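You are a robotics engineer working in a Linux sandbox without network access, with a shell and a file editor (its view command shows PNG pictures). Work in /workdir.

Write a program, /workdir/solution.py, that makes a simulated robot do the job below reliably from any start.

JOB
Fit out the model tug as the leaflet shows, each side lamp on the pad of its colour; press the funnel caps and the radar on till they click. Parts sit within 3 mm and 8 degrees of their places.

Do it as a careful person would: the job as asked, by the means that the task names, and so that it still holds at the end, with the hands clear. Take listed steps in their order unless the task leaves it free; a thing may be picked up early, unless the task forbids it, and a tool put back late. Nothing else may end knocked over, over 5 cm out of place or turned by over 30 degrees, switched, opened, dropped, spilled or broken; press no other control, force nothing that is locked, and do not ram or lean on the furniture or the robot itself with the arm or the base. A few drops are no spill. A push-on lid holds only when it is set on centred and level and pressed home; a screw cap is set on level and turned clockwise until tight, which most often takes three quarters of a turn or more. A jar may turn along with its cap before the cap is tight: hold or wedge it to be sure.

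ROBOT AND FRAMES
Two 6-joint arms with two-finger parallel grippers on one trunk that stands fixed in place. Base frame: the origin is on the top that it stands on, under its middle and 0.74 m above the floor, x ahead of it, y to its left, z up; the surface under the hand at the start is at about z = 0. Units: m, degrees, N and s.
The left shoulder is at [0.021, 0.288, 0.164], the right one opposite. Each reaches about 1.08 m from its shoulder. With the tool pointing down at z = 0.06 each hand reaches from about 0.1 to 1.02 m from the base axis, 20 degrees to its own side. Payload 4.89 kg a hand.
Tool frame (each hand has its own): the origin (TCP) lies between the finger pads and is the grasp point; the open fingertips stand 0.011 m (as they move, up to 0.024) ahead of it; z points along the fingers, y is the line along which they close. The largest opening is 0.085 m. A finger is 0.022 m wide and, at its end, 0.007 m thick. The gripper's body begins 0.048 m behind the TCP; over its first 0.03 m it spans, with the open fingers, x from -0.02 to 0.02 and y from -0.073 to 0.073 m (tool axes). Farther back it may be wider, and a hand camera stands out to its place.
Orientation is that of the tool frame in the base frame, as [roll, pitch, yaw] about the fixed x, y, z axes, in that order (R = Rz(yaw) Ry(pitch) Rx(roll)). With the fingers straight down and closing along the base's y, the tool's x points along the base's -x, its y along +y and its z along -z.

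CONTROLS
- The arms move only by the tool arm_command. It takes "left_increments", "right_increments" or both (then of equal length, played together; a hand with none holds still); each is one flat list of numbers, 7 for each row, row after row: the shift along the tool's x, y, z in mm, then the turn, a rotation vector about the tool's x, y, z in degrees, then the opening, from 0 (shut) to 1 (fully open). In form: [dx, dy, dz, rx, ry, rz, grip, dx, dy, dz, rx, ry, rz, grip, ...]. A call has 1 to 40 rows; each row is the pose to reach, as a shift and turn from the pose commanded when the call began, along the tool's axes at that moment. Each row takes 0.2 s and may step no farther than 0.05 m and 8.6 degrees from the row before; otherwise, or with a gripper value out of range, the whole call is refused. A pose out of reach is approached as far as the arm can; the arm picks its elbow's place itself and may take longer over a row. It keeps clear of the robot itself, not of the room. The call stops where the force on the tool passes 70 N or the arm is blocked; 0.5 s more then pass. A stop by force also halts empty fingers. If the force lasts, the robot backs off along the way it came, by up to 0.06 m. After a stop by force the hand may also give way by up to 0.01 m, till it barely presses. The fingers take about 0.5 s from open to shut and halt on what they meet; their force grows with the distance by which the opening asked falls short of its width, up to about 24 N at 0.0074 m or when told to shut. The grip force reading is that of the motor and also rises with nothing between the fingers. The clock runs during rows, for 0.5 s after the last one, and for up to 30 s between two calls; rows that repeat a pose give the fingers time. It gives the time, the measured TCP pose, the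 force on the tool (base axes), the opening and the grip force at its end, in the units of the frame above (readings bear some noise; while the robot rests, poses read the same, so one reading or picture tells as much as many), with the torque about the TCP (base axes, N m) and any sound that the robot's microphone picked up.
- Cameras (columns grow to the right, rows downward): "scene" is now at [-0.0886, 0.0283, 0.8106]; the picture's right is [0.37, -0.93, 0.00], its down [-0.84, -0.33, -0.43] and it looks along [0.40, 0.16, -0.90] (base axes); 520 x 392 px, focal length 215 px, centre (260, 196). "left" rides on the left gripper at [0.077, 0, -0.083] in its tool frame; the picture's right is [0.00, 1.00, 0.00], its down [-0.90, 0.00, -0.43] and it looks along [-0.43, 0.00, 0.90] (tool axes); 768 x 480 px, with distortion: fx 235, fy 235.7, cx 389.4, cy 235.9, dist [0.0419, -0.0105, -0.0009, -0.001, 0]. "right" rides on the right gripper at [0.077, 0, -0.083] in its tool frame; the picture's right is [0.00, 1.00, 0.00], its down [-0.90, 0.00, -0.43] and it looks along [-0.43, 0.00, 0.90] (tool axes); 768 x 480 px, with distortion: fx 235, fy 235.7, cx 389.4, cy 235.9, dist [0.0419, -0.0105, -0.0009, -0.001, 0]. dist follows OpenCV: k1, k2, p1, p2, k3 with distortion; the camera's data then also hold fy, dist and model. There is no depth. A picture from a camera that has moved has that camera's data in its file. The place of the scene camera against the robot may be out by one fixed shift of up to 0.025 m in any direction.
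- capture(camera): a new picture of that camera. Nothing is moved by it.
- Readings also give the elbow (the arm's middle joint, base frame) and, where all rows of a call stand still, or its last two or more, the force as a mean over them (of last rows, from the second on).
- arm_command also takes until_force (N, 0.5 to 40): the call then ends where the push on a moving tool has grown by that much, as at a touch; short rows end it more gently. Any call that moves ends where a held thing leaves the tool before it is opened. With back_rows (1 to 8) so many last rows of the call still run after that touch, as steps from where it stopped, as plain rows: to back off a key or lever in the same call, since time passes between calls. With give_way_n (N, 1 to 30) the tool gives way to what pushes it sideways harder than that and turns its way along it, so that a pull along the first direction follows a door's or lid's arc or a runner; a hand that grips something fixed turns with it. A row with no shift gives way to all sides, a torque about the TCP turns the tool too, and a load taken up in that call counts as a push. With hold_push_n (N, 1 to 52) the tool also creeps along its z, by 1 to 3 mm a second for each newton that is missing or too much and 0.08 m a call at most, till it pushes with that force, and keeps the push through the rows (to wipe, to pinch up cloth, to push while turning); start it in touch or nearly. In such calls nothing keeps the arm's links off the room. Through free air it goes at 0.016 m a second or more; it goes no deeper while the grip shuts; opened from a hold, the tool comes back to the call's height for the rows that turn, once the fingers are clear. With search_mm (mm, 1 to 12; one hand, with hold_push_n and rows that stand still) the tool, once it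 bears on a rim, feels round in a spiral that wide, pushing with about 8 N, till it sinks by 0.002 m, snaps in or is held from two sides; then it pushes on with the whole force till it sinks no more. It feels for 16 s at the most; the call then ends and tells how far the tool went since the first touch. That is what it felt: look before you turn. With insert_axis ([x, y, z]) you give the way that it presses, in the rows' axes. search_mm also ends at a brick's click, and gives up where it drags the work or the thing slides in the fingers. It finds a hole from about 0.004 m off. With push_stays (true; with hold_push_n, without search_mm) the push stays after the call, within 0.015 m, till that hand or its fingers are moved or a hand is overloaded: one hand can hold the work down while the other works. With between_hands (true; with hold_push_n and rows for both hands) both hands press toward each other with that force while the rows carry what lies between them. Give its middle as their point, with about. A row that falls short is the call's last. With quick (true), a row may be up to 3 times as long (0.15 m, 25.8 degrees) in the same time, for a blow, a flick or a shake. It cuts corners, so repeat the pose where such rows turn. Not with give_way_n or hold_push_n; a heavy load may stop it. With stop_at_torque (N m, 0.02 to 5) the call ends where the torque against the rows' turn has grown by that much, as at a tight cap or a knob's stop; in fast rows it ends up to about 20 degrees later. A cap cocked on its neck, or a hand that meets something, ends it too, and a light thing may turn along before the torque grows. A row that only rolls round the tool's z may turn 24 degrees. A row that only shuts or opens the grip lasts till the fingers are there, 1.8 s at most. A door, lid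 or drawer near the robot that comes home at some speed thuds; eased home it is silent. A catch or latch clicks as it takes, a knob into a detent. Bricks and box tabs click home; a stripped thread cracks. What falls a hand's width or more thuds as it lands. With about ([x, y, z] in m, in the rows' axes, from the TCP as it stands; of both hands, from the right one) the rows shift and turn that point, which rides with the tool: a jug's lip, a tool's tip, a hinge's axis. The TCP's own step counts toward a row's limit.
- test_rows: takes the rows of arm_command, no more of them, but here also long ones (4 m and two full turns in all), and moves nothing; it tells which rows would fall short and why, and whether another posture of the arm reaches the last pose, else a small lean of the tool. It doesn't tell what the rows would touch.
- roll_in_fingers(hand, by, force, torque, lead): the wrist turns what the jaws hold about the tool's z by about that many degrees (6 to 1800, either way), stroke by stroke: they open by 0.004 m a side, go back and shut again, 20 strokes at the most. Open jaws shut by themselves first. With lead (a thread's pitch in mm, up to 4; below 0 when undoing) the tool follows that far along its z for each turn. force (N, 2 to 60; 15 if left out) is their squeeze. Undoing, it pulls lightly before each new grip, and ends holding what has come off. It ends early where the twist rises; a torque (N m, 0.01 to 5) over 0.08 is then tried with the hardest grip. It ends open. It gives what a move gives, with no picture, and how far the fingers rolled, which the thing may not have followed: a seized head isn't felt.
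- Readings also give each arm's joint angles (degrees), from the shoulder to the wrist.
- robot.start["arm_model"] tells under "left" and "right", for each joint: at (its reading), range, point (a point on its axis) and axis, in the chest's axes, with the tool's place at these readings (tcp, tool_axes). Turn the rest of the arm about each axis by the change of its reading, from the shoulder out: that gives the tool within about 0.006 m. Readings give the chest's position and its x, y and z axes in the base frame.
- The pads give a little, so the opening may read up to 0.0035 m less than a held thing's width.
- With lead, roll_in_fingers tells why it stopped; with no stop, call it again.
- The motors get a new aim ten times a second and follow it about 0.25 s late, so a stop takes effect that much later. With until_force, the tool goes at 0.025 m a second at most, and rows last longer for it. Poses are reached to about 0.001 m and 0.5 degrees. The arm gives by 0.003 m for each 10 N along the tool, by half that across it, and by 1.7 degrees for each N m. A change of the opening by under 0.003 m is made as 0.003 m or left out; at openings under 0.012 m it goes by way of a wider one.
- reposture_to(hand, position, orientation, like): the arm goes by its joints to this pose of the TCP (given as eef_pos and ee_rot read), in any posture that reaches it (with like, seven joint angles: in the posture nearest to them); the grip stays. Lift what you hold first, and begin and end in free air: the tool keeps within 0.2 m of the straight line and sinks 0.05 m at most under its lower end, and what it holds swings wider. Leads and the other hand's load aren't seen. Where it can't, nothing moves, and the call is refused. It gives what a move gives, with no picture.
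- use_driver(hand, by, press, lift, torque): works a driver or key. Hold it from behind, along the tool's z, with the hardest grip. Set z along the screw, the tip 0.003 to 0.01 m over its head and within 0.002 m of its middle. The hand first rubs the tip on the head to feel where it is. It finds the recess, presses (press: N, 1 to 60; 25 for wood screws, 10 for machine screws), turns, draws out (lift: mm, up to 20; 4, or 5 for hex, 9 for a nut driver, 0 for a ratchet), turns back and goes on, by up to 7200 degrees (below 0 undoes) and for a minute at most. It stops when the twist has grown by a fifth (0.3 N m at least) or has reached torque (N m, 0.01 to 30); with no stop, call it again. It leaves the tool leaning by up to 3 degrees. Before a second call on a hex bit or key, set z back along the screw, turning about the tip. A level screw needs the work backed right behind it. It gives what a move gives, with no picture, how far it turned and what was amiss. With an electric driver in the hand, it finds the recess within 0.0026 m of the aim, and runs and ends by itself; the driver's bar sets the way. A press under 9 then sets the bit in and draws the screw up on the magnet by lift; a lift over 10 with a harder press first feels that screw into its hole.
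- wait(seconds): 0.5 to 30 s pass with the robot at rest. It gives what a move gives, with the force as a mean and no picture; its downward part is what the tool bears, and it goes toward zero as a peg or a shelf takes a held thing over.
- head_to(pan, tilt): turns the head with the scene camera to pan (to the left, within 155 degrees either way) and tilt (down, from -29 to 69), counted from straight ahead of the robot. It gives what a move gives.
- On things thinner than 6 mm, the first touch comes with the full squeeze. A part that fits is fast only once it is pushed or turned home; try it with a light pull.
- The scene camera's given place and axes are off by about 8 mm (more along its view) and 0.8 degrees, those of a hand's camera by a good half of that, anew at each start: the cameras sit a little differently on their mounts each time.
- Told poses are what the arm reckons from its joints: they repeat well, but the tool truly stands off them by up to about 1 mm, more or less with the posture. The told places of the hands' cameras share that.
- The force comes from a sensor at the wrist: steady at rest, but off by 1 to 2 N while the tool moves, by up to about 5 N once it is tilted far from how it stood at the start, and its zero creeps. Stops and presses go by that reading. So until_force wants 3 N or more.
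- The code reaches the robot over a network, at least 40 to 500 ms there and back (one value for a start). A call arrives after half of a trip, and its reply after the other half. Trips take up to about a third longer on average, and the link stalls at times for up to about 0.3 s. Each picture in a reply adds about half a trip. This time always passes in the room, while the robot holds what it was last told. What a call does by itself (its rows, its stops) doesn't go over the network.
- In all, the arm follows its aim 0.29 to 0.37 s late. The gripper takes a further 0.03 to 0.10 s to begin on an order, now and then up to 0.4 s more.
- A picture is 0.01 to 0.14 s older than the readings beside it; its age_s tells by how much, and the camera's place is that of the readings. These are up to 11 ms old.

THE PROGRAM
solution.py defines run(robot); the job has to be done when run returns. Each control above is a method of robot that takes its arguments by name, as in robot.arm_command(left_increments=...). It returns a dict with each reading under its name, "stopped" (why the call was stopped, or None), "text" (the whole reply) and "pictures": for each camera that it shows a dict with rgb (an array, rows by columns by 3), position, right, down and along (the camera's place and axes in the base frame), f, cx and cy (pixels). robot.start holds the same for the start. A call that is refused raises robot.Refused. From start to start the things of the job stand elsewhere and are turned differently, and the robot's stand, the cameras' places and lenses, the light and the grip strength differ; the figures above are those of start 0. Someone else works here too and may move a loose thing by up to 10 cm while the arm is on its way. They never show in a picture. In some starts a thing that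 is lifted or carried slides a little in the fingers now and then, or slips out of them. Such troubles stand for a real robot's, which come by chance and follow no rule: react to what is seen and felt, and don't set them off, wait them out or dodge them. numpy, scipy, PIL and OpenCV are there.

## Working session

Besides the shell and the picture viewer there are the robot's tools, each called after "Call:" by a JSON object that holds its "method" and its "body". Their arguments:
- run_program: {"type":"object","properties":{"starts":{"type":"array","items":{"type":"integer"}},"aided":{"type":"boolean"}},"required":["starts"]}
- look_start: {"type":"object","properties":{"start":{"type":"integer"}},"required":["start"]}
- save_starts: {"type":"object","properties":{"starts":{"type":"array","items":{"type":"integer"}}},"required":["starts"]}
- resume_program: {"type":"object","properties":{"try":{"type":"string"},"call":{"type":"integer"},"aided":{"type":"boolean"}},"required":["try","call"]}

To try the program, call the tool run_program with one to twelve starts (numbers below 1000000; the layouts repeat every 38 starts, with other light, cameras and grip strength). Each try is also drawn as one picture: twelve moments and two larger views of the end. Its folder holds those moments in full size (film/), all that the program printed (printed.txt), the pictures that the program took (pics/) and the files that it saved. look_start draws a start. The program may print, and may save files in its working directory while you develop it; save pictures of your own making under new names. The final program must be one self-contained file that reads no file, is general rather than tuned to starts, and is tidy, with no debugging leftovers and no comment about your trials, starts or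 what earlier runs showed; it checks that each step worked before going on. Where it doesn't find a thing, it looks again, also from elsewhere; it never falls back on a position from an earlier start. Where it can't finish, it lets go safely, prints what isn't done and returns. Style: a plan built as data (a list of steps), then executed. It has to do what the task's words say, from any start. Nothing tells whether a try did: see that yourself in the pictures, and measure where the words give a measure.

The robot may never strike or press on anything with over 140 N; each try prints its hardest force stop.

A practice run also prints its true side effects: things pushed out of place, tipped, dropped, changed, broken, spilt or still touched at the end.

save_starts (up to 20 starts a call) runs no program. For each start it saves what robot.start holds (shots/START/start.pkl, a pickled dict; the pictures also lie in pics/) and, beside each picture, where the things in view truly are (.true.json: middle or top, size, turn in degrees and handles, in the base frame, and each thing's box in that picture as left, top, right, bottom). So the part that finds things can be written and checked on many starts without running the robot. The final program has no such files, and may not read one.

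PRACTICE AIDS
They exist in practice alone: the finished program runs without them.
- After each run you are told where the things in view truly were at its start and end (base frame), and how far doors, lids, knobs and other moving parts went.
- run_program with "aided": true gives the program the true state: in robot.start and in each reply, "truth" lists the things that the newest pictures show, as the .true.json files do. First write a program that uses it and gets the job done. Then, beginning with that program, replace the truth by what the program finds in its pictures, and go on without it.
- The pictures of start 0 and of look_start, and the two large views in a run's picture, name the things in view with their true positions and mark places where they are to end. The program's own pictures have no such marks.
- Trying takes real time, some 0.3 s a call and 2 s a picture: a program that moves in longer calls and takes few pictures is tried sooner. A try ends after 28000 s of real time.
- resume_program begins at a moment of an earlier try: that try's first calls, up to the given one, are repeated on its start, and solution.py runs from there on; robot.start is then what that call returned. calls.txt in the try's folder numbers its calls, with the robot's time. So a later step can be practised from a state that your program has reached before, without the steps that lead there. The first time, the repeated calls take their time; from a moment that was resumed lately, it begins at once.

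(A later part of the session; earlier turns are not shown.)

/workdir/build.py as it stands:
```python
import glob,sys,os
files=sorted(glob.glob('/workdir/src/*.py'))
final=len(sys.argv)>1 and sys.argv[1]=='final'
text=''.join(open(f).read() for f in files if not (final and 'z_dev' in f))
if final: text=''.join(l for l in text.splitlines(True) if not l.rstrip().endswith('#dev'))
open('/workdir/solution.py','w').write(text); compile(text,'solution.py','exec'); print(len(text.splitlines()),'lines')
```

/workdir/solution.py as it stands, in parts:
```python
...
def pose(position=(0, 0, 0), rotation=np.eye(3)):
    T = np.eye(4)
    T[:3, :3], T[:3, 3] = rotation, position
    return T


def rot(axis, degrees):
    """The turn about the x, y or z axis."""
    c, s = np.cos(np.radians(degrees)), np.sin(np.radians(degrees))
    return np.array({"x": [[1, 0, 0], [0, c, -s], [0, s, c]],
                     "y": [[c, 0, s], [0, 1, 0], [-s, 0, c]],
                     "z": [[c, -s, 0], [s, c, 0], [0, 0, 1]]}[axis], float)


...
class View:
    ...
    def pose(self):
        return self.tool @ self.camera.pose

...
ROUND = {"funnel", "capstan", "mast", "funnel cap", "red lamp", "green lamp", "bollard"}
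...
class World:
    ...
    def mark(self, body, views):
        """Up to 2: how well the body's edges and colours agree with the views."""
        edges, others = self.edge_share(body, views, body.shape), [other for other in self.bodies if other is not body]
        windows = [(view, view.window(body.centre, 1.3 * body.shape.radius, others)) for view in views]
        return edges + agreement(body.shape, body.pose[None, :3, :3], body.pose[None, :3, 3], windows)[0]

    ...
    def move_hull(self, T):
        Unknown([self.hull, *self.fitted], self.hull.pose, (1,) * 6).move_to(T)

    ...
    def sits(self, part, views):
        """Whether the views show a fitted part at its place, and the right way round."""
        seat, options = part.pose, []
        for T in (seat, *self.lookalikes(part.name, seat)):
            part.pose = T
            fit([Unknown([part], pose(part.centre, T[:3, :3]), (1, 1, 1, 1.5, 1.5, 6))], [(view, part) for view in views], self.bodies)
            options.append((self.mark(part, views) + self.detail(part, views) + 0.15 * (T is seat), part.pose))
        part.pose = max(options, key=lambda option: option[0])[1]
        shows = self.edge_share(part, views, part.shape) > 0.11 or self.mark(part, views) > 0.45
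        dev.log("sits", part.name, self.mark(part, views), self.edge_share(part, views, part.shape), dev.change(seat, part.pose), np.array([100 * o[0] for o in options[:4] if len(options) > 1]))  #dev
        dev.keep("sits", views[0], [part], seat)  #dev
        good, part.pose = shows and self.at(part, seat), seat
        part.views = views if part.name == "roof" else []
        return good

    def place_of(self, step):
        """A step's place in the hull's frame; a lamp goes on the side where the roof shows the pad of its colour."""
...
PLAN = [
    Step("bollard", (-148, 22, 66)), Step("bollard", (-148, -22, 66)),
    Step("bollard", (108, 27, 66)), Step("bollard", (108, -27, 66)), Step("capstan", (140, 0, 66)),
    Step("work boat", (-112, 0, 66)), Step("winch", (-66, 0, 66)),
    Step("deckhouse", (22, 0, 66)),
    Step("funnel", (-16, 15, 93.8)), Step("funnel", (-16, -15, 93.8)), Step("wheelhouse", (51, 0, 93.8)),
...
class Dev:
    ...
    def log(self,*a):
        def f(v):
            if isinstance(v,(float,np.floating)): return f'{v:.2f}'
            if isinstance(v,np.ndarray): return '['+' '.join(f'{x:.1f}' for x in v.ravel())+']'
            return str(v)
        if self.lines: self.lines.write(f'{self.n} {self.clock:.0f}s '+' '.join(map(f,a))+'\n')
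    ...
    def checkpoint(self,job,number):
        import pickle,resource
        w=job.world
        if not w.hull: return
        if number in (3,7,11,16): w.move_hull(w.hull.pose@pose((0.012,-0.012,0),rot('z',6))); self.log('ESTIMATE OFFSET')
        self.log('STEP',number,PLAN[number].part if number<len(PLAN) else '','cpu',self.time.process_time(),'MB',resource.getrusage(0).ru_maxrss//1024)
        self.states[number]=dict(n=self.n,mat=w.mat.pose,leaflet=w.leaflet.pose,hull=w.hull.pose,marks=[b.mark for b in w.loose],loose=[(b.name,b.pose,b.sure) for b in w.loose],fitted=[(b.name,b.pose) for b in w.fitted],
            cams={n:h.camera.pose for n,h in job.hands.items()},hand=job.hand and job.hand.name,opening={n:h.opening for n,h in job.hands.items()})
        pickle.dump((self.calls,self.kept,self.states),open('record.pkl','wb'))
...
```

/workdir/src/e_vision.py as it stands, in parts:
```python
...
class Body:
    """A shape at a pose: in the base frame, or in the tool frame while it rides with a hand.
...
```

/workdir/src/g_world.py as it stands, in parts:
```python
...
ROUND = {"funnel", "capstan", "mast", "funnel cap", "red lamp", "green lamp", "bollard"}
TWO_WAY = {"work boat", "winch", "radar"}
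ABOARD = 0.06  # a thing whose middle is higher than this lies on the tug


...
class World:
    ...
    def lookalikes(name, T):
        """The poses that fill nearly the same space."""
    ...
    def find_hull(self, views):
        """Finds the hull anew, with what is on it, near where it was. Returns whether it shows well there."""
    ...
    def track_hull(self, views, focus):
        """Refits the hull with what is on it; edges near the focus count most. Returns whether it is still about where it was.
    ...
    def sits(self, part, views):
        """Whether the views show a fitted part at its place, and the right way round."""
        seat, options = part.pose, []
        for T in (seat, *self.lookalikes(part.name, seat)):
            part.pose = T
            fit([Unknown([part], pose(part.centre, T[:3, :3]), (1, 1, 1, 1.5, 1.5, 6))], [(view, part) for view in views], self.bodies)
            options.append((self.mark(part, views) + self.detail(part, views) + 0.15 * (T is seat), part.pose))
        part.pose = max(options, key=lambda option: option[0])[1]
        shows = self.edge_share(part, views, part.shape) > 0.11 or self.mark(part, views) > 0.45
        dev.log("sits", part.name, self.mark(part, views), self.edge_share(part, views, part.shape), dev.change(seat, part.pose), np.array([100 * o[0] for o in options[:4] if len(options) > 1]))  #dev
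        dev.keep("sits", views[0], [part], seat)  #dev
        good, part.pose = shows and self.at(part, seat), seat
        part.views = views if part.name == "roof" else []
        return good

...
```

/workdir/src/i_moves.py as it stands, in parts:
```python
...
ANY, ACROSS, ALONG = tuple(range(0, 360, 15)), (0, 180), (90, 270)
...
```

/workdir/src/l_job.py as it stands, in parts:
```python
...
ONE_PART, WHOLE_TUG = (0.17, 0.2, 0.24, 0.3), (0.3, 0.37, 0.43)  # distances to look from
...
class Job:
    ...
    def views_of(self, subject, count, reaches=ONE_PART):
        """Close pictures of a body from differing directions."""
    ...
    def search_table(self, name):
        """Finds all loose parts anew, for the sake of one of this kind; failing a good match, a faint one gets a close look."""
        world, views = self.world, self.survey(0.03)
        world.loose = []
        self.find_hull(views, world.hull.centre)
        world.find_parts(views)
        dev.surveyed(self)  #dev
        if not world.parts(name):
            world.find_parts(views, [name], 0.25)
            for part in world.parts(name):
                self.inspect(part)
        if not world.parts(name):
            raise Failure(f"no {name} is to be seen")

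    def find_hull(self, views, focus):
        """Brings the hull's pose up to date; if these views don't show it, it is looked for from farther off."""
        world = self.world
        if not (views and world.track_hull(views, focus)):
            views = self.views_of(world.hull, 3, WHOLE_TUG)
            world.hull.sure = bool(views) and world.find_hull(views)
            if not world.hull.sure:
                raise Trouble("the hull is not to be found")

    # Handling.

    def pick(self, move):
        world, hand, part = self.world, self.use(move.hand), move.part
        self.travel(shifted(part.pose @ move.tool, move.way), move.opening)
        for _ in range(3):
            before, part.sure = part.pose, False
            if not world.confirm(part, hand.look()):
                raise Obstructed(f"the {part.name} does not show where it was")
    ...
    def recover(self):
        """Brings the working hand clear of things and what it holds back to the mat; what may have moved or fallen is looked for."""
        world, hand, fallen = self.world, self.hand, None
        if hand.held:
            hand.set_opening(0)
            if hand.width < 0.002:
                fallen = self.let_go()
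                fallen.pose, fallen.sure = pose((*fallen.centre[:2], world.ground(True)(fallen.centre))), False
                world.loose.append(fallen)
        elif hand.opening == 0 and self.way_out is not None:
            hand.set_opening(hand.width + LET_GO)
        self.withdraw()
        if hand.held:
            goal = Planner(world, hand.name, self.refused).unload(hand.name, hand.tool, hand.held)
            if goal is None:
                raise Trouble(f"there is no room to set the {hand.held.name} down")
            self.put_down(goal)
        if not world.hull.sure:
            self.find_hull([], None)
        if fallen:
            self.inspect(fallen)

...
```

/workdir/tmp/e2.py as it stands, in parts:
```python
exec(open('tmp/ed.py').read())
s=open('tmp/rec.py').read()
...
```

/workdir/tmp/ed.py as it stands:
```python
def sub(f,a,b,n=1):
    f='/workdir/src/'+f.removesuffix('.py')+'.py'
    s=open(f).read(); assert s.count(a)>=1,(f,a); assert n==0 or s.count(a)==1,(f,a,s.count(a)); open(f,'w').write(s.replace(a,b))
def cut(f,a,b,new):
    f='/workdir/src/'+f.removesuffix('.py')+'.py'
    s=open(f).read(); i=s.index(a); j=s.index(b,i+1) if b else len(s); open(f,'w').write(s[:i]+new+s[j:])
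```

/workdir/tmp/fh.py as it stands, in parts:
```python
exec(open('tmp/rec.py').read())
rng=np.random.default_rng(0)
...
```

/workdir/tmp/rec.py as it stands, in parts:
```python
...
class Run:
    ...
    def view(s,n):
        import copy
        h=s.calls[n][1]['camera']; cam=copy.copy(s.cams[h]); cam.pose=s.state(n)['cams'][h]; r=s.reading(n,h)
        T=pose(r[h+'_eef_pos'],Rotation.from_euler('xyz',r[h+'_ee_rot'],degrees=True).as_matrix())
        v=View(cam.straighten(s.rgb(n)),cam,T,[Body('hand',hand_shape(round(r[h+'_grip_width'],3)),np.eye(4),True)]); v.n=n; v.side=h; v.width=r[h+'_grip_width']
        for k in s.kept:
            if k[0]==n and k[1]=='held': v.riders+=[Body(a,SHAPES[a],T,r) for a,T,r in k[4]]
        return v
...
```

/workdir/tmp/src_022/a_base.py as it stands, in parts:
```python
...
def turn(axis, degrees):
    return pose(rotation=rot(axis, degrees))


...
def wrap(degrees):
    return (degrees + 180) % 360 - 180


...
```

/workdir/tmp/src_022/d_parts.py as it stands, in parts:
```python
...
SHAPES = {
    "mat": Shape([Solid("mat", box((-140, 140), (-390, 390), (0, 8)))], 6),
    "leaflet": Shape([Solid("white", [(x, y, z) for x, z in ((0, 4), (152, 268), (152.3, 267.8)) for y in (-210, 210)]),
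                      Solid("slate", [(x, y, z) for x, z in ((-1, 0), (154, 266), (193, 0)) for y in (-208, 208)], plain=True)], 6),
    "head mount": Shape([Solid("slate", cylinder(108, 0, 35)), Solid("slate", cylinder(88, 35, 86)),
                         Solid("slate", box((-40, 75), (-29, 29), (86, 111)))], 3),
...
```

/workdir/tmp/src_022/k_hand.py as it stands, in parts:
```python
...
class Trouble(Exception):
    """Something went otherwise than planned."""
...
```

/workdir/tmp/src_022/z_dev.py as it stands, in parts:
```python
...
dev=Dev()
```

```bash
cd /workdir && export OMP_NUM_THREADS=1 && cat > tmp/e1.py <<'E'
exec(open('tmp/ed.py').read())
cut('l_job','    def find_hull(self, views, focus):','    # Handling.','''    def search_hull(self):
        world, views = self.world, self.views_of(self.world.hull, 3, WHOLE_TUG)
        world.hull.sure = bool(views) and world.find_hull(views)
        if not world.hull.sure:
            raise Trouble("the hull is not to be found")

    def follow_hull(self, views, focus):
        """Brings the hull's pose up to date; if these views don't show it, it is looked for from farther off."""
        if not (views and self.world.track_hull(views, focus)):
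            self.search_hull()

''')
sub('l_job','self.find_hull([], None)','self.search_hull()')
sub('l_job','self.find_hull(views, ','self.follow_hull(views, ',0)
sub('g_world','''        for T in (seat, *self.lookalikes(part.name, seat)):
''','''        spins = [wrap(angle) for angle in ANY[1::1 + (part.name in TWO_WAY)] if angle % 90] if part.name in SWIVELS else []
        for T in (seat, *self.lookalikes(part.name, seat), *(seat @ turn("z", spin) for spin in spins)):
''')
sub('g_world','''TWO_WAY = {"work boat", "winch", "radar"}
''','''TWO_WAY = {"work boat", "winch", "radar"}
SWIVELS = {"searchlight": 360, "radar": 180}  # parts that can turn on their peg, and after what turn they look the same
''')
sub('g_world','''        spins = [wrap(angle) for angle in ANY[1::1 + (part.name in TWO_WAY)] if angle % 90] if part.name in SWIVELS else []
        for T in (seat, *self.lookalikes(part.name, seat), *(seat @ turn("z", spin) for spin in spins)):
''','''        spun = [seat @ turn("z", spin) for spin in range(15, SWIVELS.get(part.name, 0), 15)]
        for T in (seat, *(spun or self.lookalikes(part.name, seat))):
''')
E
python3 tmp/e1.py; grep -h " sits " runs/02[0-4]*/log.txt | awk '{n=$4; i=5; if($5!~/^[-0-9]/){n=$4" "$5;i=6}; c[n]++; if($(i+1)<0.115){l[n]++; s[n]=s[n]" "$i"/"$(i+1)}} END{for(k in c) print k,c[k],l[k],s[k]}'
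cat > tmp/sw.py <<'E'
exec(open('tmp/rec.py').read())
class L:
    def write(s,t): s.t=t
dev.lines=L()
for d in sys.argv[1:]:
    R=Run(d[5:]+'/'); out=[]
    for k in R.kept:
        if k[1]=='sits' and k[4][0][0] in SWIVELS:
            n=k[0]; hk=[q for q in R.kept if q[1]=='hull' and q[0]==n][-1]; W=R.world(n); B=[Body(a,SHAPES[a],T) for a,T,_ in hk[4]]; W.hull,W.fitted=B[0],B[1:]
            part=[b for b in B if b.name==k[4][0][0]][0]; W.loose=[b for b in W.loose if b.name!=part.name]
            ok=W.sits(part,[R.view(n)]); t=dev.lines.t; o=np.array(t[t.rindex('[')+1:-2].split(),float)
            out.append(f"{part.name[0]}{'' if ok else ' FALSE '+t[:t.rindex('[')]} {t[:t.rindex('[')].split()[-1][:-1]}/{o[0]-o[2:-1].max():.0f}")
    print(d[-3:],out,flush=True)
E
sed -i 's/for o in options\[:4\] if len/for o in options if len/' src/g_world.py; (timeout 570 python3 tmp/sw.py runs/024_start268 runs/023* > tmp/s1.txt & timeout 570 python3 tmp/sw.py runs/022* > tmp/s2.txt; wait); cat tmp/s1.txt tmp/s2.txt; sed -i 's/for o in options if len/for o in options[:4] if len/' src/g_world.py
```

```text
radar 91 1  0.12/0.03
green lamp 91 1  0.79/0.11
work boat 101  
searchlight 91 1  0.73/0.06
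funnel 95  
bollard 400  
red lamp 89  
winch 97  
deckhouse 48  
capstan 100  
mast 44  
roof 45  
wheelhouse 50  
funnel cap 188 2  -0.32/0.03 -0.04/0.03
268 ['s 1.1/25', 'r 0.5/92', 'r -0.2/151', 's FALSE 0 0s sits searchlight 0.96 0.22 [-0.0 0.0 -0.1 0.0 -0.1 34.0]  34.0/-41']
266 ['s -0.2/53', 'r -0.0/102', 'r -1.0/117', 's 0.1/52']
267 ['s -0.1/30', 'r -0.7/131', 'r -0.9/155', 's 1.1/67']
268 ['s -0.4/25', 'r 0.1/92', 'r 0.1/135', 's -1.5/55']
269 ['s 1.1/35', 'r -0.6/108', 'r -0.7/178', 's 0.4/73']
270 ['s -0.4/19', 'r 2.0/124', 'r 1.9/137', 's -0.8/45']
271 ['s 0.5/32', 'r -0.6/114', 'r -0.8/161', 's 0.2/40']
272 ['s 1.5/48', 'r 0.3/110', 'r 0.4/178', 's 1.3/57']
273 ['s 0.2/18', 'r -0.9/87', 'r -0.7/139', 's 1.3/42']
274 ['s -1.0/68', 'r 0.6/132', 'r 0.3/164', 's -1.1/38']
275 ['s -0.3/32', 'r 1.3/143', 'r 0.8/173', 's -1.1/53']
276 ['s 0.1/46', 'r -0.3/136', 'r -0.6/147', 's -0.0/33']
277 ['s 0.8/29', 'r 0.7/137', 'r 0.7/171', 's -0.5/51']
229 ['s -2.0/31', 'r -0.5/150', 'r -0.5/150', 's -0.1/58']
232 ['s -0.7/28', 'r 0.0/127', 'r -0.3/165', 's -0.8/50']
234 ['s -0.6/39', 'r 0.8/123', 'r 0.4/165', 's 1.4/68']
235 ['s -0.1/28', 'r -0.7/89', 'r -0.1/127', 's -1.2/31']
240 ['s 1.6/34', 'r 0.1/116', 'r 0.4/177', 's 0.5/48']
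242 ['s -1.2/78', 'r -0.5/149', 'r -0.3/160', 's -1.0/63']
245 ['s 1.3/26', 'r -0.3/107', 'r 0.2/170', 's 1.3/62']
247 ['s 2.3/14', 'r 0.8/117', 'r 0.5/121', 's -0.2/43']
249 ['s 1.1/23', 'r 0.4/134', 'r 0.1/180', 's 0.4/52']
251 ['s 1.0/50', 'r 0.5/114', 'r 0.5/150', 's 0.4/48']
254 []
265 ['s 1.3/30', 'r -1.6/125', 'r -1.5/162', 's 0.3/58']
```

```bash
cd /workdir && export OMP_NUM_THREADS=1 && cat > tmp/e1.py <<'E'
exec(open('tmp/ed.py').read())
sub('g_world','''> 0.11 or self.mark(part, views) > 0.45''','''> 0.11 or part.name in ROUND and self.mark(part, views) > 0.45''')
E
python3 tmp/e1.py; python3 build.py; python3 - <<'E'
s=open('/workdir/solution.py').read()
s=s.replace("""        self.log('STEP',number,""","""        if number in (7,12): w.move_hull(w.hull.pose@pose((0.012,-0.012,0),rot('z',6))); self.log('ESTIMATE OFFSET')
        if number==14 and not hasattr(self,'once'): self.once=1; w.place_of=lambda step: World.place_of(w,step)@turn('z',35*(step.part=='searchlight'))
        if number==19 and self.once==1:
            self.once=2; del w.place_of; job.done[PLAN[14]].pose=w.hull.pose@PLAN[14].place
        self.log('STEP',number,""")
open('/workdir/solution.py','w').write(s)
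E
```

```text
2116 lines
```

Call:
{"method": "run_program", "body": {"starts": [267,272,274]}}

```text
start 267: the program ran to its end; ended at 1253 s after 660 calls; force stops 0; side effects: none; picture: runs/025_start267/film.png
truly, at the start (base frame, m): tug hull middle [0.2, 0.065, 0.046], turned 105.0 degrees; deckhouse middle [0.203, 0.357, 0.027], turned 63.0 degrees; wheelhouse middle [0.477, 0.37, 0.023], turned 63.0 degrees; funnel middle [0.205, -0.216, 0.032], turned -165.0 degrees; funnel middle [0.344, -0.392, 0.032], turned 96.0 degrees; wheelhouse roof middle [0.432, 0.178, 0.019], turned 8.0 degrees; mast middle [0.388, -0.293, 0.039], turned -163.0 degrees; searchlight middle [0.398, -0.385, 0.021], turned -39.0 degrees; red side lamp middle [0.338, -0.142, 0.018], turned 50.0 degrees; green side lamp middle [0.453, -0.084, 0.018], turned -1.0 degrees; towing winch middle [0.361, 0.362, 0.024], turned -17.0 degrees; work boat middle [0.43, 0.289, 0.017], turned 74.0 degrees; capstan middle [0.209, -0.394, 0.021], turned 176.0 degrees; bollard middle [0.319, -0.251, 0.018], turned -165.0 degrees; bollard middle [0.404, -0.257, 0.018], turned -8.0 degrees; bollard middle [0.368, -0.18, 0.018], turned -66.0 degrees
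truly, at the end (base frame, m): tug hull middle [0.2, 0.065, 0.046], turned 105.0 degrees; deckhouse middle [0.195, 0.087, 0.093], turned 105.0 degrees; wheelhouse middle [0.187, 0.115, 0.121], turned 104.0 degrees; funnel middle [0.219, 0.054, 0.126], turned -158.0 degrees; funnel middle [0.19, 0.046, 0.126], turned -175.0 degrees; wheelhouse roof middle [0.187, 0.115, 0.143], turned 104.0 degrees; mast middle [0.193, 0.096, 0.175], turned -52.0 degrees; searchlight middle [0.182, 0.135, 0.157], turned 106.0 degrees; red side lamp middle [0.167, 0.109, 0.154], turned 46.0 degrees; green side lamp middle [0.208, 0.119, 0.154], turned -30.0 degrees; towing winch middle [0.217, 0.001, 0.09], turned 105.0 degrees; work boat middle [0.229, -0.043, 0.083], turned 105.0 degrees; capstan middle [0.164, 0.201, 0.087], turned 150.0 degrees; bollard middle [0.26, -0.072, 0.084], turned -129.0 degrees; bollard middle [0.217, -0.084, 0.084], turned -17.0 degrees; bollard middle [0.199, 0.177, 0.084], turned -20.0 degrees
deckhouse: the hull has moved
funnel cap: the hull has moved
The searchlight does not sit as it should.
The tug is fitted out.

start 272: the program ran to its end; ended at 1443 s after 707 calls; force stops 0; side effects: none; picture: runs/025_start272/film.png
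truly, at the start (base frame, m): tug hull middle [0.209, 0.042, 0.044], turned 123.0 degrees; deckhouse middle [0.21, 0.322, 0.027], turned -163.0 degrees; wheelhouse middle [0.225, 0.458, 0.024], turned 177.0 degrees; funnel middle [0.227, -0.177, 0.032], turned -90.0 degrees; funnel middle [0.196, -0.233, 0.032], turned -145.0 degrees; wheelhouse roof middle [0.417, 0.205, 0.019], turned -179.0 degrees; mast middle [0.387, 0.128, 0.039], turned -103.0 degrees; red side lamp middle [0.484, 0.033, 0.01], turned -58.0 degrees; green side lamp middle [0.447, -0.304, 0.018], turned -157.0 degrees; towing winch middle [0.348, 0.424, 0.024], turned 4.0 degrees; work boat middle [0.453, 0.34, 0.017], turned -114.0 degrees; capstan middle [0.388, -0.325, 0.021], turned 163.0 degrees; bollard middle [0.492, -0.139, 0.007], turned -89.0 degrees; bollard middle [0.38, -0.192, 0.018], turned -174.0 degrees; bollard middle [0.458, 0.134, 0.018], turned 176.0 degrees; funnel cap middle [0.295, -0.344, 0.012], turned 45.0 degrees
truly, at the end (base frame, m): tug hull middle [0.209, 0.042, 0.044], turned 123.0 degrees; deckhouse middle [0.195, 0.06, 0.091], turned 123.0 degrees; funnel middle [0.226, 0.036, 0.125], turned -71.0 degrees; funnel middle [0.202, 0.02, 0.124], turned -106.0 degrees; wheelhouse roof middle [0.175, 0.085, 0.14], turned 123.0 degrees; mast middle [0.185, 0.069, 0.173], turned -129.0 degrees; searchlight middle [0.164, 0.102, 0.154], turned 123.0 degrees; red side lamp middle [0.158, 0.073, 0.15], turned 166.0 degrees; towing winch middle [0.243, -0.013, 0.09], turned 124.0 degrees; work boat middle [0.269, -0.051, 0.085], turned -56.0 degrees; capstan middle [0.13, 0.159, 0.082], turned -140.0 degrees; bollard middle [0.27, -0.093, 0.085], turned -156.0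 degrees; bollard middle [0.17, 0.147, 0.081], turned 32.0 degrees; bollard middle [0.307, -0.069, 0.087], turned -156.0 degrees; bollard middle [0.125, 0.117, 0.079], turned -161.0 degrees; funnel cap middle [0.225, 0.036, 0.15], turned 141.0 degrees
deckhouse: the hull has moved
funnel cap: the hull has moved
The searchlight does not sit as it should.
The tug is fitted out.

start 274: the program ran to its end; ended at 1386 s after 711 calls; force stops 0; side effects: none; picture: runs/025_start274/film.png
truly, at the start (base frame, m): tug hull middle [0.275, 0.05, 0.046], turned -91.0 degrees; deckhouse middle [0.237, 0.297, 0.027], turned 150.0 degrees; wheelhouse middle [0.26, 0.412, 0.027], turned -118.0 degrees; funnel middle [0.177, -0.097, 0.024], turned -21.0 degrees; funnel middle [0.306, -0.368, 0.011], turned 177.0 degrees; wheelhouse roof middle [0.375, 0.348, 0.019], turned 95.0 degrees; mast middle [0.374, -0.286, 0.039], turned -102.0 degrees; searchlight middle [0.461, -0.323, 0.021], turned 145.0 degrees; red side lamp middle [0.355, -0.192, 0.018], turned 103.0 degrees; green side lamp middle [0.427, -0.144, 0.018], turned 154.0 degrees; towing winch middle [0.409, 0.266, 0.024], turned 45.0 degrees; work boat middle [0.408, 0.163, 0.017], turned -59.0 degrees; capstan middle [0.22, -0.356, 0.01], turned 27.0 degrees; bollard middle [0.484, 0.067, 0.018], turned -161.0 degrees; bollard middle [0.435, 0.039, 0.018], turned -93.0 degrees; bollard middle [0.475, -0.035, 0.018], turned -100.0 degrees
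truly, at the end (base frame, m): tug hull middle [0.273, 0.049, 0.046], turned -91.0 degrees; deckhouse middle [0.272, 0.027, 0.093], turned -91.0 degrees; wheelhouse middle [0.272, -0.002, 0.121], turned -92.0 degrees; funnel middle [0.288, 0.065, 0.126], turned -51.0 degrees; funnel middle [0.258, 0.066, 0.126], turned -17.0 degrees; wheelhouse roof middle [0.272, -0.002, 0.143], turned -92.0 degrees; mast middle [0.272, 0.018, 0.175], turned -13.0 degrees; searchlight middle [0.271, -0.022, 0.157], turned -91.0 degrees; red side lamp middle [0.293, -0.002, 0.154], turned 100.0 degrees; green side lamp middle [0.251, -0.001, 0.154], turned 111.0 degrees; towing winch middle [0.274, 0.115, 0.09], turned -91.0 degrees; work boat middle [0.274, 0.161, 0.083], turned -91.0 degrees; capstan middle [0.27, -0.091, 0.087], turned 17.0 degrees; bollard middle [0.244, -0.058, 0.084], turned -146.0 degrees; bollard middle [0.298, -0.059, 0.084], turned -90.0 degrees; bollard middle [0.253, 0.197, 0.084], turned -75.0 degrees
deckhouse: the hull has moved
funnel cap: the hull has moved
The searchlight does not sit as it should.
The tug is fitted out.
```

```bash
cd /workdir && grep -n " hull \|HULL\|searched\|TROUBLE" runs/025_start274/log.txt | awk '{s=$0; sub(/.*\[/,"",s); split(s,a," "); if(a[1]^2+a[2]^2>1.5||$0~/HULL|searched|TROUBLE/) print substr($0,1,110)}'; python3 build.py
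```

```text
4:45 75s survey 47.85 missing [] hull [274.5 49.9 45.5] -91.05 0.02 work boat:0.64
120:230 442s HULL wide 0.18 [-0.6 -0.3 -0.2 -0.2 0.1 0.0]
135:255 490s HULL wide 0.06 [-4.9 4.2 -0.2 -0.0 0.1 -0.2]
136:255 490s TROUBLE the hull has moved
138:270 525s FIND HULL 0.32 [-10.2 11.8 0.5 0.7 -0.2 -5.8]
232:418 820s HULL wide 0.04 [-0.3 6.1 -0.3 -0.0 -0.1 0.4]
233:418 820s TROUBLE the hull has moved
236:431 847s FIND HULL 0.32 [-10.7 13.1 0.3 0.2 0.0 -6.0]
296:524 1035s hull 0.22 [-0.1 -1.4 0.3 -0.6 0.2 -0.0]
2116 lines
```

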